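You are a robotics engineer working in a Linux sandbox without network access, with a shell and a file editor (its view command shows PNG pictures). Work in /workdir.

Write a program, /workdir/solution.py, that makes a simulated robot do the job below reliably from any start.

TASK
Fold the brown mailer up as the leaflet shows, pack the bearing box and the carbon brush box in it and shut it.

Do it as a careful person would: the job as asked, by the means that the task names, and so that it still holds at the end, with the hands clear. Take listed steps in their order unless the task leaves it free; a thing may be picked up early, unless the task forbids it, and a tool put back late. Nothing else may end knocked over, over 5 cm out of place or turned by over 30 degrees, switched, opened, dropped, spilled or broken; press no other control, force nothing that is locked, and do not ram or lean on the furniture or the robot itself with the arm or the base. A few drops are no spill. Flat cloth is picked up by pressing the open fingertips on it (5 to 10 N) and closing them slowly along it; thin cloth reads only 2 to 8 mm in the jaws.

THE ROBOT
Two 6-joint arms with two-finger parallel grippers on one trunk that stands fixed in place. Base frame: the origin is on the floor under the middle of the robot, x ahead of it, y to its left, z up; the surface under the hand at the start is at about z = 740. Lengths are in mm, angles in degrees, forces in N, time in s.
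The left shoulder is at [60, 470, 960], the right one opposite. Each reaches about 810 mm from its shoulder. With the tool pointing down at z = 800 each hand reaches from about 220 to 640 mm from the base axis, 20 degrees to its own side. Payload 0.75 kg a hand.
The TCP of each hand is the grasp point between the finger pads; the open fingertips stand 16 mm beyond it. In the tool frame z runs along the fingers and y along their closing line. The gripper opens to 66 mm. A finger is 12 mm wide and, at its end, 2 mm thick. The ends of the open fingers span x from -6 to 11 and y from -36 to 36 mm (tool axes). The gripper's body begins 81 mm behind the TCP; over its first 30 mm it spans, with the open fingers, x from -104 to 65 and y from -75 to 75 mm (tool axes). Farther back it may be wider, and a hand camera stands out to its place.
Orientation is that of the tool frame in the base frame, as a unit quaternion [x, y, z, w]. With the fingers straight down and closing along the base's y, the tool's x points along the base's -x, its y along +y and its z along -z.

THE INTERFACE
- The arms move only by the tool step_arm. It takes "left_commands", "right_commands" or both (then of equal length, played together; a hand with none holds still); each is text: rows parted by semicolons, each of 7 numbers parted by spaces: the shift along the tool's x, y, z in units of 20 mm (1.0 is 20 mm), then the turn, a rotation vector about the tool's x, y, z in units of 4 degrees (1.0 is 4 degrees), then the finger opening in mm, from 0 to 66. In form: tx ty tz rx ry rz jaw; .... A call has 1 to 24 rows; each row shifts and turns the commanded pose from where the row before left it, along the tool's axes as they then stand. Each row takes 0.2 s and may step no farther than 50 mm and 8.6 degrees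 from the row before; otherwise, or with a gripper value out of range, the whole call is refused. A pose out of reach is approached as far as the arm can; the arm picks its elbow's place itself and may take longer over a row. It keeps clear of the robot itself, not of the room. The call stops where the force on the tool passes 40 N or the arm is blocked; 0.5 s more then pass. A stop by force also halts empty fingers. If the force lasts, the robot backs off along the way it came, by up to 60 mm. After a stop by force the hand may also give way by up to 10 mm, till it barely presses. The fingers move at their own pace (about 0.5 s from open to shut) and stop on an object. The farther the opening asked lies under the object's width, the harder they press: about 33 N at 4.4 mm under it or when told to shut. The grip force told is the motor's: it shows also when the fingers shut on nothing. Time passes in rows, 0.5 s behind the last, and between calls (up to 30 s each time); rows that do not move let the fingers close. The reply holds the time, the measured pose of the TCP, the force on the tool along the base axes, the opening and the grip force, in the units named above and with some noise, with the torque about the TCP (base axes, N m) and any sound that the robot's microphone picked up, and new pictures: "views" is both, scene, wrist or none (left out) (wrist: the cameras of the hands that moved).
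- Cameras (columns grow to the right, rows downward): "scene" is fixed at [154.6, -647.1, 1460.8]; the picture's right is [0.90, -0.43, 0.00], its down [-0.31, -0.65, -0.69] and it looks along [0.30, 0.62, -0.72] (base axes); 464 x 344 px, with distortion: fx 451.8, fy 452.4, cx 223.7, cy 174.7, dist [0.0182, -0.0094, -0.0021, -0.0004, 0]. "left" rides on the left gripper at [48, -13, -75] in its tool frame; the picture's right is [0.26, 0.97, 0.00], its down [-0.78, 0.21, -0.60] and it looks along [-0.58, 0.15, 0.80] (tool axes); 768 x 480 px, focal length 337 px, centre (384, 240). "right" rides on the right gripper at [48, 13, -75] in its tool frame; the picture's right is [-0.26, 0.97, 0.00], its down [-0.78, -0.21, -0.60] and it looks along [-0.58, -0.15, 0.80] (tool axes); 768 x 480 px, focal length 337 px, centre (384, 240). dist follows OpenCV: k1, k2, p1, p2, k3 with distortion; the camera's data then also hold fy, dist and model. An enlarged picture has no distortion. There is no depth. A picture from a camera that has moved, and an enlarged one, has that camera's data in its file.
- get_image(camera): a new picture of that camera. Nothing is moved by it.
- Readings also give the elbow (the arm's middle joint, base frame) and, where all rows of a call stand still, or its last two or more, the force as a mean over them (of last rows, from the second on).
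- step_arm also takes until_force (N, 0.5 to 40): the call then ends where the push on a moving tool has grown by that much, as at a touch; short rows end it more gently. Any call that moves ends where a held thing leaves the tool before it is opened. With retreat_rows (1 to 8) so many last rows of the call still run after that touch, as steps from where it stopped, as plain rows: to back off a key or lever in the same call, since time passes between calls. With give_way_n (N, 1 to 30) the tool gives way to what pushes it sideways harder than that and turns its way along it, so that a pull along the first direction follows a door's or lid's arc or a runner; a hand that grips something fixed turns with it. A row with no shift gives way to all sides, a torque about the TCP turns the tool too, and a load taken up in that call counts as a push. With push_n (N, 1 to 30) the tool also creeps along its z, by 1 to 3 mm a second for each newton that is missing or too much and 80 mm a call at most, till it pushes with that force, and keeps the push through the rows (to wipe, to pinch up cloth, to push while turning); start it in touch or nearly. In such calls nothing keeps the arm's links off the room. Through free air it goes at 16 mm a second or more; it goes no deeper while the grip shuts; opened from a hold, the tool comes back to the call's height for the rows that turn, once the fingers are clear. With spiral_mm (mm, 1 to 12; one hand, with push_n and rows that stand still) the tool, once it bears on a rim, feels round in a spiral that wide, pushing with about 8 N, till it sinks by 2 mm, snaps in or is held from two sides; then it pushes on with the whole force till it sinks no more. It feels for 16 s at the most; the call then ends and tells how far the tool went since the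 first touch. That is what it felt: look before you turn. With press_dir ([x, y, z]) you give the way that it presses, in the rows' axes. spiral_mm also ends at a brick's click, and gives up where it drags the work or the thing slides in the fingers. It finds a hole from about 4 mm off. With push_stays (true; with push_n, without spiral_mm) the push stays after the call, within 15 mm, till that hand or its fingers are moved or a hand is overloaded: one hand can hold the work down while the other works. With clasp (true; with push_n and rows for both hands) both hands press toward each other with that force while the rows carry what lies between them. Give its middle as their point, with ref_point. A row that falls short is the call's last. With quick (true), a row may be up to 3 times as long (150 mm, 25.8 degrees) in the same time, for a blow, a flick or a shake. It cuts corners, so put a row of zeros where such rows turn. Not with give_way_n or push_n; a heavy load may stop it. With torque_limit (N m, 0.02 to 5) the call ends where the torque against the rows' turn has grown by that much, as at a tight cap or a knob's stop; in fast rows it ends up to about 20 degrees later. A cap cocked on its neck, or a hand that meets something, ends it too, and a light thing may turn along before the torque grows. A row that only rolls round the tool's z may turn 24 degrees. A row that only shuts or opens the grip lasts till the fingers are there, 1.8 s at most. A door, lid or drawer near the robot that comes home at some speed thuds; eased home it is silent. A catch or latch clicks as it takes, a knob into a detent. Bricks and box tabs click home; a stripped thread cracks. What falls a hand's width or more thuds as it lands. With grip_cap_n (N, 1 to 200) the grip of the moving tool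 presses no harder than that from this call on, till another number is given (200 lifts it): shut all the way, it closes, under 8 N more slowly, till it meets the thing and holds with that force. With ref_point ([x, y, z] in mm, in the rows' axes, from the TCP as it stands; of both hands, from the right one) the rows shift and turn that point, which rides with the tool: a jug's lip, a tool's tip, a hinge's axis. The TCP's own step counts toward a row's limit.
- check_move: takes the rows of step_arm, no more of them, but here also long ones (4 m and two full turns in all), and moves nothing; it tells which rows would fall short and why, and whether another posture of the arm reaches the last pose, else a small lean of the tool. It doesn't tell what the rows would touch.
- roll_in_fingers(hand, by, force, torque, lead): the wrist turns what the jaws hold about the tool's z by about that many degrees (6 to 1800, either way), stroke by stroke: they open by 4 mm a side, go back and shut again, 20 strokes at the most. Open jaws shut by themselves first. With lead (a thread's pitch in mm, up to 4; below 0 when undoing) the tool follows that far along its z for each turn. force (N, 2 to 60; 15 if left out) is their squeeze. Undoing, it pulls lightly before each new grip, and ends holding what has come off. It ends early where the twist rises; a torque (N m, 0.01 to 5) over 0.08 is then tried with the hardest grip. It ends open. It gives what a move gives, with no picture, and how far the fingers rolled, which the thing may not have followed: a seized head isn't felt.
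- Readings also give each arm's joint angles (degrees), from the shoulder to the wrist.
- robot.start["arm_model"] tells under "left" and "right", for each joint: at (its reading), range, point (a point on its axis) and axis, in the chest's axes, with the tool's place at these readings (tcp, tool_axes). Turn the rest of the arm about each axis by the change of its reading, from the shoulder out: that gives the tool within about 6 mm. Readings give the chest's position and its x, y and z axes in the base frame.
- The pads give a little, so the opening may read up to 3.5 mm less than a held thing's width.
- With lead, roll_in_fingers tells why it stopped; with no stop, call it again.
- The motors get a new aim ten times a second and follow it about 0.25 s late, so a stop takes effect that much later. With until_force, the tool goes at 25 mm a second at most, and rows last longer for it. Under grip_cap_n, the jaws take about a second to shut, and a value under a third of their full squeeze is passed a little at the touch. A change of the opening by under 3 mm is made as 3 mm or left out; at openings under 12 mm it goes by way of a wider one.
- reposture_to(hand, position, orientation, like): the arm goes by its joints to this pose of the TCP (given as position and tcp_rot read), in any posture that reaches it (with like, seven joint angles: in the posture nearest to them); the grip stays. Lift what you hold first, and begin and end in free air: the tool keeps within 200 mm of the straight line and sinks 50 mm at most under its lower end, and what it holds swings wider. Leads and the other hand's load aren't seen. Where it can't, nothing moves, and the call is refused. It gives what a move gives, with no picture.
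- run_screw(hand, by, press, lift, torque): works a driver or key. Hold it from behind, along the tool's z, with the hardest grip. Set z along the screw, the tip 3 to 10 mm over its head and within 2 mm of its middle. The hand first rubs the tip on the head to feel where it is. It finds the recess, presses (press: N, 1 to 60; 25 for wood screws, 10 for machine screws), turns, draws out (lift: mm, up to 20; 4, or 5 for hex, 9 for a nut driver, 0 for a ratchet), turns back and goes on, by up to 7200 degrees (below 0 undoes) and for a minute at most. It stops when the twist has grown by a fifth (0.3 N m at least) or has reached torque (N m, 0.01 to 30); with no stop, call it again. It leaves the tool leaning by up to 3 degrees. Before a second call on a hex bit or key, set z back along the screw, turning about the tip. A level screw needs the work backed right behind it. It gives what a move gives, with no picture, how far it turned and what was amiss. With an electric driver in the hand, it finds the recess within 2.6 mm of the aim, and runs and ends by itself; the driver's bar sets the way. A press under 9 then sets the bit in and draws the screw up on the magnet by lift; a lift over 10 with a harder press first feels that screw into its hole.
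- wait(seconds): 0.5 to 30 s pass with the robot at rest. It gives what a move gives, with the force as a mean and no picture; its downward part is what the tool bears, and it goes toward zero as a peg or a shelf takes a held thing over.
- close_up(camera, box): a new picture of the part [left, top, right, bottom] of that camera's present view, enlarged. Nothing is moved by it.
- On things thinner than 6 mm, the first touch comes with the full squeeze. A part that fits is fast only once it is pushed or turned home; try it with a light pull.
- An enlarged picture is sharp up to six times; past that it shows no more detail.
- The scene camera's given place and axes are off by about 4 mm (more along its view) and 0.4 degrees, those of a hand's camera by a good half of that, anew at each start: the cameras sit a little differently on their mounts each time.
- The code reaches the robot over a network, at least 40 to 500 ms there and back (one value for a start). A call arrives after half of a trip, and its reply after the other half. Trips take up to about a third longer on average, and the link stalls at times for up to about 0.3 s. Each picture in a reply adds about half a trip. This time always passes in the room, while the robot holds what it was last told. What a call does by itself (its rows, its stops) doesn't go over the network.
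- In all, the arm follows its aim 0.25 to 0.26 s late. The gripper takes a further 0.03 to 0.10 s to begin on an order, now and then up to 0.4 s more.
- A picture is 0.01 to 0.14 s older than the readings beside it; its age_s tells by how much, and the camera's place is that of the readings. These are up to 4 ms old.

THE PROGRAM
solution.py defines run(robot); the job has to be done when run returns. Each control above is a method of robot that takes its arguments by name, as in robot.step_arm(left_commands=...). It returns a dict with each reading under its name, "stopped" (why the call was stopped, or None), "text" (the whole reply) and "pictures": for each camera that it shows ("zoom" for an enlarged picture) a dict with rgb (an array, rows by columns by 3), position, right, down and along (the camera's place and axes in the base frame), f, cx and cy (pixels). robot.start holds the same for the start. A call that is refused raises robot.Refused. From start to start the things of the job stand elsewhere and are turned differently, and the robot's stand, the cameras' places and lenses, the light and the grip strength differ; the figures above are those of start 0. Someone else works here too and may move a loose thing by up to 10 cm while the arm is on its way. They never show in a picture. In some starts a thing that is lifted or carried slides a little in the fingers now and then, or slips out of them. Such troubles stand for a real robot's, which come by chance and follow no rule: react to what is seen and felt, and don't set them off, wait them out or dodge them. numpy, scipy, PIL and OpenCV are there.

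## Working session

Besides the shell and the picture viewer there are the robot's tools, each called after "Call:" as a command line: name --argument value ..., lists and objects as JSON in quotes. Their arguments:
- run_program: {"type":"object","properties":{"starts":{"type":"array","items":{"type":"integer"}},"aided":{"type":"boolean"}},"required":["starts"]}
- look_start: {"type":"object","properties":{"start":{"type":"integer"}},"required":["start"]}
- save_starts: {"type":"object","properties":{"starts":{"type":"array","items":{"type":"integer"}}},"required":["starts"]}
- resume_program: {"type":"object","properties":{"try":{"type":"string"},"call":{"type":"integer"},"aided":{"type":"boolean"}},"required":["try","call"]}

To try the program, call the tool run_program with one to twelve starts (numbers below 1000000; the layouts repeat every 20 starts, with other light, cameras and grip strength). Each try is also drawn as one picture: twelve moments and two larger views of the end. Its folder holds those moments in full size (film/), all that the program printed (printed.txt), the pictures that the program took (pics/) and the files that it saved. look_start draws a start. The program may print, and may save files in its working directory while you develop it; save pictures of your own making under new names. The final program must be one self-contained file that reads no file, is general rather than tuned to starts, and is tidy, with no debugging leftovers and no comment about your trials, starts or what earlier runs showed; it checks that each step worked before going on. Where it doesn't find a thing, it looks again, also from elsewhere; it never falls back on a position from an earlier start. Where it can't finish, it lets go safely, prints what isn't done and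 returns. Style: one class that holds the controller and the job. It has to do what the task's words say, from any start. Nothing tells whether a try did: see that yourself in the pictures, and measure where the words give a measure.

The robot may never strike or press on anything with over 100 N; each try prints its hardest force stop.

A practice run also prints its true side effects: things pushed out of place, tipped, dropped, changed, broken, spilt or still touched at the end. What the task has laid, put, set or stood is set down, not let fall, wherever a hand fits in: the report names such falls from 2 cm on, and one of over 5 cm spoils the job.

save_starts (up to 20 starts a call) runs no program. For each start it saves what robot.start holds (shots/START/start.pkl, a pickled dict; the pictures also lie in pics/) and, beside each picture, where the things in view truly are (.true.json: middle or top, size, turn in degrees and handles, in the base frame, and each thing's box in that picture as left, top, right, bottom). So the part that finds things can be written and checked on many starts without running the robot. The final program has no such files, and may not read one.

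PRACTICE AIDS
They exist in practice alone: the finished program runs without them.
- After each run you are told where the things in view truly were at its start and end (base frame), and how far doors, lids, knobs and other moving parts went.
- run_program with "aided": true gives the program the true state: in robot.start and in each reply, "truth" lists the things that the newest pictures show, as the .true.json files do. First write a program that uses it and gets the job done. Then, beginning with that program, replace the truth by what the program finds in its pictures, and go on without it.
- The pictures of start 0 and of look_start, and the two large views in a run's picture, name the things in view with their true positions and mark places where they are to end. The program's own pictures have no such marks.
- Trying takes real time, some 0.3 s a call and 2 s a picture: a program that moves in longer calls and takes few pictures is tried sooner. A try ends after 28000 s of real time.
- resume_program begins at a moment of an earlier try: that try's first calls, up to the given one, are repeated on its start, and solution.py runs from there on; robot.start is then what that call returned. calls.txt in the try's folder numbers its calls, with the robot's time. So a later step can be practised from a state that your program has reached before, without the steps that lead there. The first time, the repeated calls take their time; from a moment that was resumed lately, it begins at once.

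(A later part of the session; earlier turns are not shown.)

```bash
cd /workdir; cat src/5_job.py
```

```text
    # ---------------------------------------------------------------- working the card

    def hold(self, hand, x, y, azimuth, tilt, roll=0, weight=25, z=None):
        """Holds the mailer down with the shut fingertips."""
        down = self.point(hand, vec(x, y, z or BOARD + 5 * cos_sin(tilt)[1]), azimuth, tilt, roll)
        way = [above(down, 50, 70), above(down, 12), down]
        self.travel(hand, way)
        self.move(hand, way[:2], grip_cap_n=200)
        self.check_unmoved(hand)
        self.settle(hand)
        self.move(hand, [down], 4)
        for _ in range(3):
            self.bear(hand, down, weight)
            if abs(self.reply[hand + "_force"][2] - weight) < 3:
                break

    def start_crease(self, sites, out, length, end, squeeze, weight, drag):
        """Lifts a flat panel: one fingertip presses inside its crease, the other pinches its edge, and the hand rolls.

        A site is a hand and a point of the edge, which lies by length from the crease in the direction out."""
        def pose(hand, edge, facing, angle, shift=0, up=0, push=0):
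            c, s = cos_sin(angle)
            line, x = (64 + length * (c - 1)) * out + (length * s - BOARD) * EZ, np.cross(out, EZ)
            return self.at(hand, edge + (shift - 64) * out + (BOARD + up - min(0, length * s)) * EZ, np.cross(line, x),
                           facing * x, np.linalg.norm(line), -out, -push * EZ)

        def course(*way):
            return [pose(*way, 0, 5, 110)] + [pose(*way, angle) for angle in np.linspace(0, end, 7)]

        def cap(angle):
            return max(8, squeeze * (1, 1.2, 0.8)[self.tries % 3] * np.interp(angle, (2, 10, 22, 34), (0.7, 1, 1, 0.5)))

        def short():
            return apply(self.aimed(hand) - self.tool(hand), TIP) @ inward

        way = self.best_way([(*site, facing) for site in sites for facing in (1, -1)], course)
        hand, roll = way[0], partial(pose, *way)
        inward = -self.box[:3, :3] @ (out * (SIDE[hand], 1, 1))
        self.travel(hand, course(*way))
        self.move(hand, [roll(-2, 5, 40), roll(-2, 5, 6)], grip_cap_n=cap(0))
        self.check_unmoved(hand)
        self.settle(hand)
        self.move(hand, [roll(-2, 5, 0, 4), roll(-2, -3, 0, 4)], 2)
        shift = -3 - max(0, short())
        self.move(hand, [roll(-2, shift, 0, 4)], 2)
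        shift = min(-2, shift + short())
        self.move(hand, [roll(0, shift, 0, 4)], 2)
        self.bear(hand, roll(1, shift), weight)
        self.bear(hand, (roll(1.3, shift)[0], 55.5), weight, drag * inward, stay=2)
        play, pinch = roll(1.3)[1] - self.grip(hand), min(55.5, self.grip(hand) - 9)
        for angle in range(6, end + 1, 4):
            T, jaw, _ = roll(angle, shift)
            if (play > 8 or not self.bear(hand, (T, pinch), weight, drag * inward, gripping=True, grip_cap_n=cap(angle))
                    or jaw - play - self.grip(hand) > 4.5):
                break
        else:
            self.call("wait", seconds=3)
        here = self.aimed(hand), min(66, self.reply[hand + "_grip_width"] + 4), -8 * EZ
        self.move(hand, [here], stay=1, grip_cap_n=200)
        self.move(hand, [above(here, 8)], 5)
        self.move(hand, [roll(angle, 0, 40)], 15)
        self.move(hand, [roll(angle / 2, 0, 110)], 15)

    def start_back(self):
        """Starts the crease of the back wall by one of its ears."""
        self.start_crease([(hand, vec(x, 108.3, 0)) for hand, x in product(HANDS, (102, -102))], EY, 52, 46, 17, 27, 4)

    def start_front(self):
        self.start_crease([(hand, vec(x, -111.4, 0)) for hand, x in product(HANDS, (60, -60))], -EY, 55, 46, 12, 26, 6)

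    def start_side(self, hand):
        self.start_crease([(hand, vec(207.4, 0, 0))], EX, 56, 54, 8, 25, 2)

    def drag(self):
        """Pinches the strip of floor between two slots and slides the blank toward its site, as far as one hand can."""
        def pose(hand, side, wrist, x=0, z=1.5, jaw=25, push=2, part=0):
            T, jaw, force = self.at(hand, vec(86.5 * side - 4.7 * wrist + x, 0, z + 2.4), lean(90 - 90 * wrist, 27), wrist * EX,
                                    jaw, force=-push * EZ)
            return blend(self.box, self.site, part) @ inverse(self.box) @ T, jaw, force

        def course(hand, *grasp):
            path = [pose(hand, *grasp, 0, 90, 54)] + [pose(hand, *grasp, part=part) for part in np.linspace(0, 1, 11)]
            while path and (self.strain(hand, path) > 0 or self.posture(hand, path) is None):
                path.pop()
            return path

        way, path = max((((hand, side, wrist), course(hand, side, wrist)) for wrist, side, hand in product((1, -1), (1, -1), HANDS)),
                        key=lambda found: len(found[1]))
        if len(path) < 3:
            raise Failed("no hand can slide the blank")
        hand, grasp = way[0], partial(pose, *way)
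        self.travel(hand, path)
        self.move(hand, [grasp(0, z, 54, 0) for z in (30, 8)])
        self.check_unmoved(hand)
        self.settle(hand)
        self.move(hand, [grasp(0, 3, 54, 0)] + [grasp(x, 1.5, 54, 6) for x in (0, -5, 5, 0)], 3)
        self.move(hand, [grasp(push=6)], stay=4, grip_cap_n=16)
        if self.grip(hand) > 30:
            self.move(hand, path[1:], 8, gripping=True)
            self.box = on_bench(*place_of(self.aimed(hand) @ inverse(path[1][0]) @ self.box))
        here = self.aimed(hand), 50, -3 * EZ
        self.move(hand, [here], stay=2, grip_cap_n=200)
        self.move(hand, [above(here, 10)], 3)
        self.move(hand, [above(here, 80)])

    def shift(self):
        """Takes the mailer by its front wall, coming in under the tuck flap, and slides it to its site."""
        def pose(hand, part, y=0, z=35, jaw=0):
            T, jaw, force = self.at(hand, vec(27, y - 56.5, z), lean(0, 5), EX, jaw)
            return blend(self.box, self.site, part) @ inverse(self.box) @ T, jaw, force

        def entry(hand):
            return [pose(hand, 0, y, z, 64) for y, z in ((-35, 110), (-22, 70), (-18, 46), (0, 35))]

        def course(hand):
            return entry(hand) + [pose(hand, part) for part in np.linspace(0, 1, 6)]

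        hand, = self.best_way([(hand,) for hand in HANDS], course)
        self.travel(hand, course(hand))
        self.move(hand, entry(hand)[:2], 15)
        self.check_unmoved(hand)
        self.move(hand, entry(hand)[2:], 10)
        self.settle(hand)
        self.move(hand, [pose(hand, 0)], stay=5, grip_cap_n=16)
        self.move(hand, course(hand)[4:], 8)
        self.settle(hand)
        self.box = self.site
        self.move(hand, entry(hand)[-1:], stay=2, grip_cap_n=200)
        self.move(hand, entry(hand)[::-1], 12)

    def front_wall(self, hand):
        """Scoops the front wall up with one of the open fingers and bends it far over, so that it springs back upright."""
        def pose(angle, reach, tilt, jaw, push=0):
            c, s = cos_sin(angle)
            z = turn(EY * np.interp(angle, (45, 120), (0, 18))) @ turn(EX * tilt) @ -EZ
            return self.at(hand, vec(60, -56.5 - reach * c - 1.5 * s, 1.5 + reach * s - 1.5 * c), z, EX, jaw, -EY, push * vec(0, s, c))

        keys = [(2, 62, 23, 66, 0), (2, 47, 25, 66, 0), (22, 45, 28, 66, 3), (45, 44, 28, 60, 4), (90, 42, 20, 40, 5),
                (120, 44, 15, 30, 6), (138, 46, 10, 20, 6), (149.5 + 3 * self.tries, 46, 8, 20, 12)]
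        way = [pose(60, 110, 15, 66), pose(20, 68, 20, 66), pose(*keys[0])]
        if self.seen["front"] > 55:
            keys = keys_from(keys, self.seen["front"] - 25)
            way = [above(pose(*keys[0]), up) for up in (70, 0)]
        self.hold(OTHER[hand], 55, 15, 20, 42)
        self.travel(hand, way + [pose(*key) for key in keys])
        self.move(hand, way, 12)
        self.sweep(hand, pose, keys, 6)
        self.press(hand, pose(*keys[-1]), 26)
        self.call("wait", seconds=6)
        self.sweep(hand, pose, [keys[-1], (140, 46, 10, 20, 5), (110, 44, 18, 30, 2), (78, 46, 22, 30, 0), (80, 110, 15, 30, 0)])
        self.withdraw(OTHER[hand])
        self.angles.update({"front": 88, "left front ear": -25, "right front ear": -25})

    def behind_lid(self, hand, angle, reach, x, azimuth, tilt, roll=0, forward=0, down=0):
        """Waypoint of the fingertips on the outside of the back wall and the lid, when these stand at that angle."""
        c, s = cos_sin(angle)
        return self.point(hand, vec(x, 56.5 + reach * c + 3.5 * s, 1.5 + reach * s - 3.5 * c), azimuth, tilt, roll,
                          vec(0, -forward, -down))

    def lift_lid(self, hand):
        """Reaches under the lid from the side and sets it upright, while the other hand holds the floor."""
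        pose = partial(self.behind_lid, hand)
        keys = [(5, 115, 165, 10, 50, 0, 0, 0), *UNDER_LID, (88, 70, 45, 35, 76, -10, 0, 0), (60, 85, 62, 27, 80, -25, 0, 0),
                (37, 100, 88, 22, 75, 0, 0, 0), (36, 110, 170, 22, 72, 0, 0, 0)]
        way = [pose(40, 150, 190, 10, 50), pose(*keys[0])]
        self.hold(OTHER[hand], 30, -17, -15, 28, roll=190)
        self.travel(hand, way + [pose(*key) for key in keys])
        self.move(hand, way, 15)
        self.sweep(hand, pose, keys)
        self.withdraw(OTHER[hand])
        self.angles["back"] = 45

    def back_wall(self, hand):
        """Bends the back wall far over the floor, while the other hand holds a side flap."""
        pose = partial(self.behind_lid, hand)
        keys = keys_from([*UNDER_LID, (100, 70, 46, 38, 70, 0, 3, 3), (122, 60, 34, 38, 58, 0, 3, 4), (137, 52, 26, 32, 48, 0, 3, 6),
                          (152 + 3 * self.tries, 47, 24, 20, 38, 0, 1, 12)], np.clip(self.seen["back"] - 14, 5, 70))
        way = [pose(*keys[0][:2], x, *keys[0][3:6]) for x in (170, keys[0][2])]
        self.hold(OTHER[hand], 115, -12, -8, 49, weight=32)
        self.travel(hand, way + [pose(*key) for key in keys])
        self.move(hand, way, 15)
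        self.sweep(hand, pose, keys)
        self.press(hand, pose(*keys[-1]), 18)
        self.call("wait", seconds=6)
        self.sweep(hand, pose, [keys[-1], (140, 50, 35, 28, 45, 0, 0, 4), (110, 55, 45, 36, 60, 0, 0, 0), (70, 60, 60, 32, 70, 0, 0, 0)])
        self.move(hand, [pose(65, 65, 200, 25, 55)])
        self.withdraw(OTHER[hand])
        self.angles.update({"back": 86, "left back ear": -15, "right back ear": -15})

    def pinch_flap(self, hand, name, root, keys):
        """Pushes a flap of an upright wall round with one finger and pinches it against the wall, which the other finger backs."""
        side, name = np.sign(root[1]), f"{hand} {name}"

        def pose(angle, reach, height, azimuth, tilt, clear):
            c, s = cos_sin(angle)
            tip = vec(*root, height) + reach * vec(c, -side * s, 0) + 2 * vec(s, side * c, 0)
            return self.at(hand, tip, lean(azimuth, tilt), heading(azimuth, 90), np.clip(58 + clear - side * tip[1], 0, 66), -side * EY)

        way = [above((pose(*keys[0])[0], 0), up, back) for up, back in ((40, 60), (0, 0))]
        self.travel(hand, way + [pose(*key) for key in keys])
        self.move(hand, way, 15)
        self.sweep(hand, pose, keys)
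        self.call("wait", seconds=4)
        T, jaw, _ = pose(*keys[-1])
        out = T[:3, 1] * np.sign(T[:3, 1] @ self.box[:3, 1] * side)
        self.move(hand, [(frame(p=out * (jaw - width) / 2) @ T, width, NO_FORCE) for width in np.linspace(jaw, 64, 7)[1:]])
        wide = frame(p=out * (jaw - 58) / 2) @ T, 66
        self.move(hand, [above(wide, 0, back) for back in (0, 85)], 12)
        self.angles[name] = 88

    def ears(self, hand):
        """Turns in those of the two ears on the hand's side that still stand out."""
        back, front = (self.seen[f"{hand} {name} ear"] for name in ("back", "front"))
        self.hold(OTHER[hand], 30, -25, -13, 20, roll=194)
        if back < 55:
            self.pinch_flap(hand, "back ear", (90, 56.5), [(min(-52, back - 32), 46, 27, -18, 52, 4), (30, 44, 28, -14, 48, 6), (90, 38, 36, -10, 51, 16),
                                                           (105, 35, 38, -8, 55, 16), (120, 32, 39, -5, 60, 3), (152, 31, 39, -3, 65, -2)])
        if front < 55:
            self.pinch_flap(hand, "front ear", (90, -56.5), [(min(-50, front - 32), 46, 28, 0, 20, 4), (30, 44, 28, 0, 22, 6), (90, 38, 30, 0, 22, 14),
                                                             (105, 36, 31, 0, 21, 14), (120, 34, 32, 0, 20, 3), (152, 33, 32, 0, 20, -2)])
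        self.withdraw(OTHER[hand])

    def side_wall(self, hand):
        """Scoops a side flap up with the outer finger, rolls it over the ears with the inner one and pinches it shut."""
        def pose(finger, outer, top, inner, reach, gap, depth, tilt, roll, jaw, push=0):
            T, z = fold({"right outer": outer, "right top": top, "right inner": inner})["right inner"], lean(0, tilt)
            return self.at(hand, apply(T, [155.1 + reach, -11, -gap]) + depth * z, z, turn(-EZ * roll) @ EY, jaw, finger * EX, push * T[:3, 2])

        def pinch(x, tilt, jaw, push):
            return self.at(hand, vec(x, -11, 15), lean(0, tilt), EY, jaw, force=-push * EZ)

        lift = [(1, 0, 0, 24, 60, 0, 17, 15, 15, 66), (1, 0, 0, 24, 52, 0, 14, 15, 15, 66), (1, 12, 8, 34, 52, 0, 14, 12, 12, 60),
                (1, 35, 14, 42, 38, 0, 0, 12, 8, 40), (1, 65, 14, 44, 38, 0, 0, 12, 4, 26), (1, 92, 14, 44, 38, 0, 0, 12, 4, 26)]
        change = [lift[-2], (1, 38, 2, 25, 38, 4, 0, 12, 8, 40), (1, 38, 2, 25, 38, 4, -40, 12, 8, 40)]
        behind = [(-1, 35, 2, 25, 38, 14, depth, 12, 8, 66) for depth in (-45, 0)]
        over = [(-1, 35, 2, 25, 7, 14, 0, 12, 8, 66, 0), (-1, 60, 3, 30, 2, 3, 0, 12, 4, 66, 0), (-1, 90, 6, 34, 2, 0.5, 0, 12, 0, 66, 2),
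                (-1, 90, 18, 46, 6, 0, 0, 12, 0, 66, 9), (-1, 90, 35, 48, 11.5, -1, 0, 12, 0, 66, 13), (-1, 90, 60, 46, 18, -1, 0, 12, 0, 66, 10),
                (-1, 90, 85, 44, 25, -1, 0, 12, 0, 66, 7), (-1, 90, 92, 44, 32, 0, 0, 12, 0, 66, 5),
                (-1, 90, 90, 50, 42, 0, 0, 8, 0, 48, 4), (-1, 90, 90, 72, 44, 0, 0, -2, 0, 26, 3)]
        flat, clicks = self.seen[hand + " outer"] < 35, self.clicks
        way = [pose(*key) for key in ([(1, 0, 0, 24, 64, 0, -60, 15, 15, 66), lift[0]] if flat else behind)]
        self.hold(OTHER[hand], 28, -25, -13, 20, roll=194)
        self.travel(hand, way + [pose(*key) for key in lift + over])
        self.move(hand, way, 15)
        if flat:
            self.sweep(hand, pose, lift)
            self.move(hand, [pose(*key) for key in change + behind], 15)
        self.move(hand, [pose(*over[0])], 15)
        self.sweep(hand, pose, over[:3], 6)
        self.settle(hand)
        self.sweep(hand, pose, over[2:-1], 6)
        self.move(OTHER[hand], [(self.aimed(OTHER[hand]), 0, -15 * EZ)])
        self.sweep(hand, pose, over[-2:], 6)
        self.sweep(hand, pinch, [(85, -2, 20, 0), (86, -2, 3, 0)])
        for _ in range(3):
            self.sweep(hand, pinch, [(86, -2, 3, 0), (89, 10, 3, -2), (90, -4, 3, 10)])
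            if self.clicks >= clicks + 2:
< truncated lines 258-293 >
...rt, end = self.seen["tuck"], 115 + 4 * self.tries
        keys = [(start, 0, 140, 40), (start, 0, 58, 40), (start, 0, 58, 7), (start + 10, 20, 58, 7), (80, 24, 58, 7), (end, 24, 58, 7)]
        self.hold_goods("left")
        self.travel("right", [pose(*key) for key in keys])
        self.sweep("right", pose, keys)
        self.call("wait", seconds=3)
        self.sweep("right", pose, [keys[-1], (62, 5, 58, 7), (58, 0, 58, 28), (58, 0, 140, 28)])
        self.withdraw("left")
        self.angles["tuck"] = 57

    def twist_wing(self, hand, end):
        """Takes a wing loosely between the fingers and turns it about its crease, which puts no push on the lid."""
        def pose(angle, reach, jaw, lid):
            c, s = cos_sin(angle)
            return self.at(hand, vec(82 + reach * c, 58 - lid - reach * s, 112), lean(-angle, 70), heading(-angle, 90), jaw)

        start, lid, rest = self.seen[hand + " wing"], self.seen["lid"], 0.62 * (end - 21)
        keys = [(start, 72, 40, lid), (start, 13, 40, lid), (start, 13, 6, lid), (end, 13, 6, 0), (rest + 2, 13, 6, 0),
                (rest - 2, 13, 34, 0), (rest - 2, 72, 34, 0)]
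        self.travel(hand, [pose(*key) for key in keys])
        self.sweep(hand, pose, keys)
        self.angles.update({hand + " wing": rest, "lid": 0})

    def wing(self, hand):
        """Starts the crease of a wing and pinches it round; if the lid has yielded to that, first twists the wing farther."""
        if self.tries % 2:
            self.hold_ridge(OTHER[hand])
            self.twist_wing(hand, 96)
        else:
            self.hold_goods(OTHER[hand])
            if abs(self.seen[hand + " wing"]) < 15:
                self.twist_wing(hand, 53)
            self.pinch_flap(hand, "wing", (82, 56.5), [(min(self.seen[hand + " wing"], 0) - 25, 36, 101, 0, 70, 4), (30, 36, 100, 0, 70, 4),
                                                       (90, 35, 102, 0, 70, 8), (105, 33, 105, 0, 70, 8), (120, 31, 106, 0, 70, 3),
                                                       (150, 30, 106, 0, 70, -2)])
        self.withdraw(OTHER[hand])

    def shut(self):
        """One finger leads the lid down while the other bends the tuck flap in behind the front wall."""
        def pose(lid, behind, tilt, jaw, gap=0, back=0, down=0):
            T = fold({"back": 89, "lid": lid})["lid"]
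            z = turn(EX * tilt) @ lean(0, np.interp(lid, (0, 54), (33, 24)))
            return self.at("right", apply(T, [-30, 221.1 - behind, -gap]), z, EX, jaw, EY, vec(0, back, -down))

        keys = keys_from([(0, 12, 10, 34, 46, 0, 0), (25, 26, 4, 34, 31, -2, 0), (50, 34, 0, 34, 22, -1, 1), (55, 11, 2, 34, 1, 0, 2),
                          (56, 17, 16, 34, 0, 2, 2), (56, 22, 27, 29, 0, 5, 2), (65, 22, 34, 29, 0, 5, 2), (73, 22, 39, 29, 0, 5, 3),
                          (76, 22, 22, 52, 0, 0, 4), (84, 24, 5, 56, 0, 0, 5), (92, 25, 0, 56, 0, 0, 7)], np.clip(self.seen["lid"] - 5, 0, 45))
        way = [above(pose(*keys[0]), up) for up in (70, 0)]
        self.hold_ridge("left")
        self.travel("right", way + [pose(*key) for key in keys])
        self.move("right", way, 15)
        self.site = None  # Under the lid, the front wall can't be taken any more to slide the mailer.
        self.sweep("right", pose, keys, 6)
        self.withdraw("left")
        self.call("wait", seconds=3)
        self.sweep("right", pose, [keys[-1], (92, 25, 0, 56, 15, 0, 0), (92, 25, 0, 56, 90, 0, 0)])
        self.angles.update({"lid": 90, "tuck": 88})

    # ---------------------------------------------------------------- the small boxes

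    def fetch(self, name):
        """Hooks the fingertips behind a small box that lies too far off to be grasped, and draws it nearer."""
        (shape, hand, _), place = GOODS[name], self.goods[name]
        home = (self.model[hand]["points"][0] - place[:3, 3]) * (1, 1, 0)
        if self.is_inside(place) or np.linalg.norm(home) < 520:
            raise Failed(f"no hand can take the {name}")
        way = unit(home)
        far, R = (shape["corners"][:, 1:] @ place[:3, :3].T @ way).min(), aim(-1.1 * way - EZ, way)
        path = [(frame(R, place[:3, 3] + (far + along) * way + up * EZ - R @ TIP), 24, NO_FORCE)
                for along, up in ((20, 100), (-20, 35), (-20, 10), (65, 10), (57, 16), (65, 100))]
        self.travel(hand, path)
        self.move(hand, path[1:2], 15)
        self.settle(hand)
        self.goods[name] = None
        self.move(hand, path[2:], 8)

    def carry(self, name, target):
        """Takes a small box by its sides and sets it down at the target."""
        def pose(place, up, jaw=0, ahead=0):
            return place @ frame(R, vec(0, ahead, 6 + up) - R @ TIP), jaw, NO_FORCE

        def turns():
            return [self.goods[name] @ frame(turn(EZ * yaw)) for yaw in range(0, 360, 90 if width == length else 180)]

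        def course(hand, start):
            return [pose(start, 100, wide, -35) if inside else pose(start, 115, 66, (28, 0, 50)[self.tries % 3]), pose(start, 0)]

        def set_down(place):
            self.move(hand, [pose(place, -1)], 8, stay=1)
            self.move(hand, [pose(place, 0, width + 7)], stay=2, grip_cap_n=200)
            self.move(hand, [pose(place, 65, width + 7), pose(place, 110, width + 7, -40)], 12)
            self.goods[name] = place

        if self.goods.get(name) is None:
            self.find(name)
        shape, inside = GOODS[name][0], self.is_inside(self.goods[name])
        width, length, _ = shape["size"]
        R, wide = aim(lean(-90, 12), EY), min(66, width + (11 if inside else 20))
        delivery = [pose(target, 85, ahead=-30), pose(target, 0)]
        hands = [hand for hand in HANDS if self.strain(hand, delivery) < 40 and self.posture(hand, delivery) is not None]
        try:
            hand, start = self.best_way(list(product(hands, turns())), course)
        except Failed:
            return self.fetch(name)
        self.travel(hand, course(hand, start))
        if not inside:
            self.goods[name] = spot(shape, self.picture(hand), 0, start)
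            if self.goods[name] is None or not any(near(start, place, 25, 20) for place in turns()):
                raise Failed(f"the {name} is no longer where it was")
        start = min(turns(), key=lambda place: np.linalg.norm(place[:3, :3] - start[:3, :3]))
        self.move(hand, [pose(start, 70, wide), pose(start, 30, wide)])
        self.settle(hand)
        self.move(hand, [pose(start, 0, wide)], 8)
        self.goods[name] = None
        self.move(hand, [pose(start, 0)], stay=5, grip_cap_n=20)
        self.move(hand, [pose(start, 65), pose(start, 85, ahead=-30 * inside)], 15, gripping=True)
        if abs(self.grip(hand) - width) > 5:
            raise Failed(f"the {name} isn't in the fingers")
        self.travel(hand, delivery)
        self.move(hand, [pose(target, 65)], gripping=True)
        if abs(self.grip(hand) - width) > 5:
            raise Failed(f"the {name} has slipped out")
        try:
            self.check_unmoved(hand)
        except Failed:
            self.travel(hand, [pose(start, 85), pose(start, 0)])
            set_down(start)
            raise
        self.settle(hand)
        set_down(target)

    def choose_sites(self):
        """Chooses the hand that lifts the lid, where the bench is barer, and where the mailer stands for each part of the job."""
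        self.bench = [*self.views.values(), *filter(None, [self.look_down(hand, *place) for hand in HANDS for place in ((540, 330), (430, 220))])]
        zone = np.array(list(product(range(450, 600, 10), range(200, 380, 10), [TABLE])))
        card = apply(self.box, surface(self.angles))

        def clutter(hand):
            points = zone * (1, -SIDE[hand], 1)
            return cluttered(self.bench, points[np.linalg.norm((points[:, None] - card)[..., :2], axis=2).min(1) > 30])

        self.lead = min(HANDS, key=clutter)
        s = -SIDE[self.lead]
        self.sites = dict(creases=on_bench(351, 10 * s, -90), walls=on_bench(388, 30 * s, 12 * s - 90), box=on_bench(385, 5 * s - 5, -88))

    def make_room(self, name):
        """Moves a small box to bare bench nearby if it lies where the blank or a hand is to go."""
        shape, hand, _ = GOODS[name]
        card, stops = surface(self.angles), [self.box, *self.sites.values()]
        reach = list(product(np.arange(120, 290, 20) * SIDE[self.lead], range(115, 240, 20), [0]))
        swept = np.concatenate([apply(blend(a, b, part), card[card[:, 2] < 35]) for a, b in zip(stops, stops[1:]) for part in np.linspace(0, 1, 6)]
                               + [apply(self.sites["walls"], reach)])

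        def clearance(place, points=swept):
            return (np.abs(apply(inverse(place), points)[:, :2]) - shape["size"][:2] / 2).max(1)

        def merit(place):
            foot = apply(place, np.array(list(product(np.linspace(-0.7, 0.7, 7), np.linspace(-0.7, 0.7, 7), [0]))) * shape["size"])
            return (min(clearance(place).min(), 32) - 80 * cluttered(self.bench, foot[clearance(self.goods[name], foot) > 12])
                    - 0.03 * np.linalg.norm(place[:3, 3] - self.goods[name][:3, 3]))

        self.find(name)
        places = [on_bench(x, -y * SIDE[hand], -90) for x in range(290, 551, 10) for y in range(160, 401, 10) if np.hypot(x - 100, y - 470) < 530]
        best = max(places, key=merit)
        if clearance(self.goods[name]).min() > 16 or merit(best) < merit(self.goods[name]) + 4:
            return self.cleared.add(name)
        self.carry(name, best)

    def berth(self, name):
        return self.box @ frame(p=(*GOODS[name][2], BOARD))

    def is_packed(self, name):
        """Whether the small box is seen to lie in its place, clear of where the lid's flaps go."""
        shape, own, _ = GOODS[name]
        if self.goods[name] is not None and self.goods[name][2, 3] > TABLE + 1:
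            self.goods[name] = spot(shape, self.views[OTHER[own]], BOARD, self.berth(name))
        if self.goods[name] is None:
            self.endure(partial(self.find, name))
        if not self.is_inside(self.goods[name]):
            return False
        x, y, _ = apply(inverse(self.box) @ self.goods[name], shape["corners"][:, 1:]).T
        return np.abs(x).max() < 77 and y.min() > -49 and near(self.berth(name), self.goods[name], (11, 16, 9), 181)

    # ---------------------------------------------------------------- the job

    def back_off(self):
        """Lets go and draws both hands back."""
        for hand in sorted(set(HANDS) - set(self.parked), key=lambda hand: -self.force[hand][2]):
            with suppress(Failed):
                if self.reply[hand + "_grip_width"] > 2:
                    self.move(hand, [(self.tool(hand), 66, NO_FORCE)], stay=3, grip_cap_n=200)
                if self.tool(hand)[2, 3] < 960:
                    self.withdraw(hand)

    def endure(self, action):
        """Runs the action, and backs off if it fails; tells if it ran through."""
        try:
            action()
            return True
        except (Failed, self.robot.Refused) as trouble:
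            print("Trouble:", trouble)
            self.back_off()
            return False

    def attempt(self, action, worked=()):
        self.endure(action)
        if self.calibrated and not any(self.endure(partial(self.look, worked)) for _ in range(2)):
            raise Failed("the mailer is lost from sight")

    def achieve(self, what, done, action, worked=(), tries=4):
        """Does the action, with the mailer at its site, till a look shows that it is done."""
        for self.tries in range(tries):
            if done():
                return
            for _ in range(5):
                if self.site is not None and not near(self.site, self.box, (16, 9, 9), 4):
                    self.attempt(self.shift if self.angles["front"] > 60 and not self.rocked else self.drag)
            self.attempt(action, worked)
        if not done():
            raise Failed(f"{what} didn't work")

    def bend(self, least, action, tries=4):
        """Does the action till these creases are bent by at least so much."""
        self.achieve("bending the " + " and the ".join(least), lambda: all(least[name] <= self.angles[name] < 120 for name in least),
                     action, least, tries)

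    def prepare(self):
        self.achieve("calibrating the arms", lambda: self.calibrated, self.calibrate)
        self.achieve("looking over the bench", lambda: self.sites, self.choose_sites)
        for name in GOODS:
            self.achieve(f"moving the {name} aside", lambda: name in self.cleared, partial(self.make_room, name), tries=7)
        self.site = self.sites["creases"]
        self.bend({"back": 10}, self.start_back, 12)
        for hand in HANDS:
            self.bend({hand + " inner": 14}, partial(self.start_side, hand), 12)

    def raise_walls(self):
        self.site = self.sites["walls"]
        self.bend({"front": 11}, self.start_front, 12)
        self.bend({"front": 84}, partial(self.front_wall, OTHER[self.lead]))
        self.bend({"back": 30}, partial(self.lift_lid, self.lead))
        self.bend({"back": 84}, partial(self.back_wall, self.lead))

    def turn_ears_in(self):
        self.site = self.sites["box"]
        for hand in HANDS:
            ears = hand + " front ear", hand + " back ear"
            self.bend(dict.fromkeys(ears, 55), partial(self.ears, hand))
            for angles in self.angles, self.seen:
                angles.update(dict.fromkeys(ears, 88))

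    def roll_sides(self):
        for hand in HANDS:
            clicks = self.clicks
            self.bend({hand + " outer": 78, hand + " top": 50, hand + " inner": 50}, partial(self.side_wall, hand))
            self.achieve(f"locking the {hand} side wall", lambda: hand in self.pressed and self.clicks >= clicks + 2, partial(self.lock_side, hand))

    def pack(self):
        for name in GOODS:
            self.achieve(f"packing the {name}", partial(self.is_packed, name), lambda: self.carry(name, self.berth(name)), tries=8)

    def close(self):
        self.bend({"tuck": 52}, self.tuck)
        for hand in reversed(HANDS):
            self.bend({hand + " wing": 65}, partial(self.wing, hand), 7)
        self.bend({"lid": 80, "tuck": 70}, self.shut, 6)

    def run(self):
        stages = {"starting the creases": self.prepare, "raising the front and back walls": self.raise_walls,
                  "turning the ears in": self.turn_ears_in, "rolling the side walls over": self.roll_sides,
                  "packing the two boxes": self.pack, "shutting the lid": self.close}
        for what in list(stages):
            try:
                stages[what]()
            except Failed as trouble:
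                self.back_off()
                print(f"Stopped, as {trouble}. Not done: {', '.join(stages)}.")
                return
            del stages[what]
        print("The mailer is folded, packed and shut.")


def run(robot):
    MailerPacker(robot).run()
```

```bash
cd /workdir; sed -n 256,296p src/5_job.py; cat src/4_sight.py
```

```text
            self.sweep(hand, pinch, [(86, -2, 3, 0), (89, 10, 3, -2), (90, -4, 3, 10)])
            if self.clicks >= clicks + 2:
                break
        self.sweep(hand, pinch, [(90, -4, 3, 10), (90, -4, 3, 16), (90, 0, 30, 0)])
        self.move(hand, [above(pinch(90, 0, 30, 0), 85)])
        self.withdraw(OTHER[hand])
        self.angles.update({f"{hand} {name}": 90 for name in ("outer", "top", "inner")})

    def lock_side(self, hand):
        """Presses on top of a rolled side wall, so that its tabs click into the floor's slots."""
        def pose(z, push=0):
            return self.at(hand, vec(87.5, -11, z), -EZ, EY, force=-push * EZ)

        self.travel(hand, [pose(130), pose(58)])
        self.move(hand, [pose(66)])
        self.check_unmoved(hand)
        self.settle(hand)
        self.move(hand, [pose(58, 3), pose(58, 20 + 5 * self.tries)], 3, stay=2)
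        self.move(hand, [pose(66)], 5)
        self.move(hand, [pose(130)])
        self.pressed.add(hand)
        self.angles.update({hand + " top": 90, hand + " inner": 90})

    def hold_goods(self, hand):
        """Holds the mailer down by the small box on the hand's own side."""
        self.hold(hand, 33, 0, -90, 25, roll=181, z=21.5)

    def hold_ridge(self, hand):
        """Holds the mailer down by the top of the side wall on the hand's own side."""
        self.hold(hand, 88, 0, 0, 47, roll=-90, weight=14, z=59)

    def tuck(self):
        """Takes the tuck flap loosely between the fingers, from the side, and turns it about its crease."""
        def pose(angle, lead, x, jaw):
            T = fold({"back": 89, "tuck": angle})["tuck"]
            return self.at("right", apply(T, [x, 250, 1.5]), -EX, turn(EX * lead) @ T[:3, :3] @ -EY, jaw)

        start, end = self.seen["tuck"], 115 + 4 * self.tries
        keys = [(start, 0, 140, 40), (start, 0, 58, 40), (start, 0, 58, 7), (start + 10, 20, 58, 7), (80, 24, 58, 7), (end, 24, 58, 7)]
        self.hold_goods("left")
        self.travel("right", [pose(*key) for key in keys])
    # ---------------------------------------------------------------- looking

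    def picture(self, hand):
        self.call("wait", seconds=0.5)
        picture = self.call("get_image", camera=hand)["pictures"][hand]
        view = dict(picture, rgb=np.asarray(picture["rgb"], np.float32), eye=self.eye(hand, self.joints(hand), self.errors[hand]))
        if hand not in self.grey:
            self.grey[hand] = bench_colour(view)
        return dict(view, grey=self.grey[hand])

    def visit(self, hand, waypoint):
        """Takes a picture from the waypoint; gives None if the hand can't get there safely."""
        q = self.posture(hand, [waypoint])
        if q is None or abs(q[4]) < 10 or self.strain(hand, [waypoint]) > 30 or self.room(hand, q, self.obstacles(hand)).min() < 15:
            return None
        self.travel(hand, [waypoint])
        return self.picture(hand)

    def park(self, hand):
        """Takes the hand out of the way, to where its camera sees the mailer from the side."""
        y = np.clip(self.box[1, 3], -70, 70)
        post = looking(hand, vec(330, y - 300 * SIDE[hand], 1075), vec(385, y, TABLE + 50), EZ)
        if hand not in self.parked or not near(self.parked[hand], post[0], 25, 5):
            self.travel(hand, [post])
            self.parked[hand] = post[0]

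    def survey(self):
        for hand in sorted(HANDS, key=lambda hand: hand in self.parked):
            self.park(hand)
        self.views = {hand: self.picture(hand) for hand in HANDS}

    def fit(self, views, worked):
        """Fits the mailer to the views, as it lies on its floor or has rocked back onto its lid; tells if that was clear."""
        creases = [25 if name in worked or angle != self.seen[name] else 3 if name == "back" else 1.5
                   for name, angle in self.angles.items()]
        hinge, back, found = vec(0, 56.5, 0), self.angles["back"], []
        for searches, rocked in product(([(12, 5)], [(50, 20), (12, 5)]), (False, True) if 5 < back < 50 else (False,)):
            rock, box = about(EX, hinge, -back * rocked), self.box
            for shift, twist in searches:
                pose, angles, share, _ = locate(MAILER, views, box @ rock, [shift, shift, 0, 2.4 * rocked, 0, twist, *creases],
                                                self.angles, box @ frame(p=hinge * (back < 50)))
                box = on_bench(*place_of(pose @ inverse(rock)))
            found.append((share, box, angles, rocked))
            if share > 0.8:
                break
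        share, *state = max(found, key=lambda fit: fit[0])
        if share > 0.6:
            self.box, self.angles, self.rocked = state
            self.seen = dict(self.angles)
        return share > 0.6

    def look(self, worked=()):
        """Finds how the mailer stands and how its creases are bent, above all those that were worked on."""
        self.survey()
        views = list(self.views.values())
        if self.fit(views, worked):
            return
        for hand in HANDS:
            views += filter(None, [self.visit(hand, looking(hand, vec(240, -140 * SIDE[hand], 1090), self.box[:3, 3], EZ))])
            self.park(hand)
        self.survey()
        if not self.fit(views, worked) and not self.fit(views, self.angles):
            raise Failed("the mailer can't be made out")

    def check_unmoved(self, hand):
        """While the hand is at work, the other one checks, if it is parked, that nobody has moved the mailer."""
        if OTHER[hand] in self.parked and not self.rocked:
            before = self.views[OTHER[hand]]
            old, new = (tint(view, "brown")["votes"] for view in (before, self.picture(OTHER[hand])))
            mailer = shadow(before, MAILER, self.box @ np.array(list(fold(self.seen).values())), 0.25)
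            if min((mailer * (old > 0.4) * (new < -0.4)).sum(), ((old < -0.4) * (new > 0.4)).sum()) > 0.02 * mailer.sum():
                raise Failed("the mailer has been moved")

    def calibrate(self):
        """Learns the errors of both arms from how the flat blank looks from many sides."""
        self.errors, sights = {hand: np.zeros(len(ARM_SPREAD)) for hand in HANDS}, []

        def note(hand, view):
            guesses = [self.box] if sights else (locate(MAILER, [view], on_bench(360, 0, yaw), [70, 70, 0, 0, 0, 15])[0]
                                                 for yaw in range(-90, 270, 45))
            for guess in guesses:
                pose, _, share, information = locate(MAILER, [view], guess, [12, 12, 12, 4, 4, 4], pivot=view["eye"])
                if share > 0.7:
                    doubt = np.linalg.inv(information) / 4 + np.diag([0.25] * 3 + [0.06] * 3) ** 2
                    sights.append((hand, self.joints(hand), inverse(pose) @ view["eye"], np.linalg.cholesky(np.linalg.inv(doubt)).T))
                    return self.adjust(sights, guess)

        self.survey()
        for hand in HANDS:
            note(hand, self.views[hand])
        for hand in HANDS:
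            x, y, mirror = self.box[0, 3], np.clip(self.box[1, 3], -100, 100), vec(1, SIDE[hand], 1)
            for eye, target, up in VANTAGES:
                view = self.visit(hand, looking(hand, mirror * eye + (0, y / 3, TABLE), mirror * (*target, 0) + (x, y, TABLE),
                                                mirror * heading(up, 90)))
                if view:
                    note(hand, view)
            self.park(hand)
            self.views[hand] = self.picture(hand)
            self.check_unmoved(hand)
            if sum(sight[0] == hand for sight in sights) < 5:
                raise Failed(f"the {hand} camera saw too little of the mailer")
        self.calibrated = True

    def adjust(self, sights, box):
        """Fits the arms' errors and the blank's place to the sights: hand, joint readings, eye in the blank's frame, weights."""
        def unpack(x):
            return dict(zip(HANDS, x[3:].reshape(2, -1))), box @ nudge(np.r_[x[:2], 0, 0, 0, x[2]])

        def misses(x):
            errors, pose = unpack(x)
            return np.concatenate([x / np.r_[60, 60, 10, ARM_SPREAD, ARM_SPREAD]]
                                  + [weights @ offset_of(inverse(self.eye(hand, q, errors[hand])) @ pose @ eye)
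                                     for hand, q, eye, weights in sights])

        x = np.r_[0, 0, 0, self.errors["left"], self.errors["right"]]
        now = misses(x)
        slopes = np.stack([(misses(x + 0.01 * e) - now) / 0.01 for e in np.eye(len(x))], 1)
        for _ in range(3):
            x = x - np.linalg.lstsq(slopes, misses(x), rcond=None)[0]
        self.errors, self.box = unpack(x)

    def look_down(self, hand, x, y):
        """Takes a picture of the bench so far ahead and to the hand's side, if it can."""
        target = vec(x, -y * SIDE[hand], TABLE)
        return self.visit(hand, looking(hand, target + (-130, 0, 320), target, -EX))

    def find(self, name):
        """Looks over the bench for a small box, first on its own side."""
        shape, own, _ = GOODS[name]
        places = np.roll([(490, 290), (400, 230), (430, 400), (560, 380), (540, 160), (340, 120)], -(self.tries % 3), 0)
        for hand, place in product((own, OTHER[own]), places):
            view = self.look_down(hand, *place)
            self.goods[name] = view and spot(shape, view, 0)
            if self.goods[name] is not None:
                self.goods[name][2, 3] += BOARD * self.is_inside(self.goods[name])
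                return
        raise Failed(f"the {name} can't be found")

    def is_inside(self, place):
        """Whether the place lies over the mailer's floor."""
        return place is not None and np.all(np.abs((inverse(self.box) @ place)[:2, 3]) < (85, 55))
```

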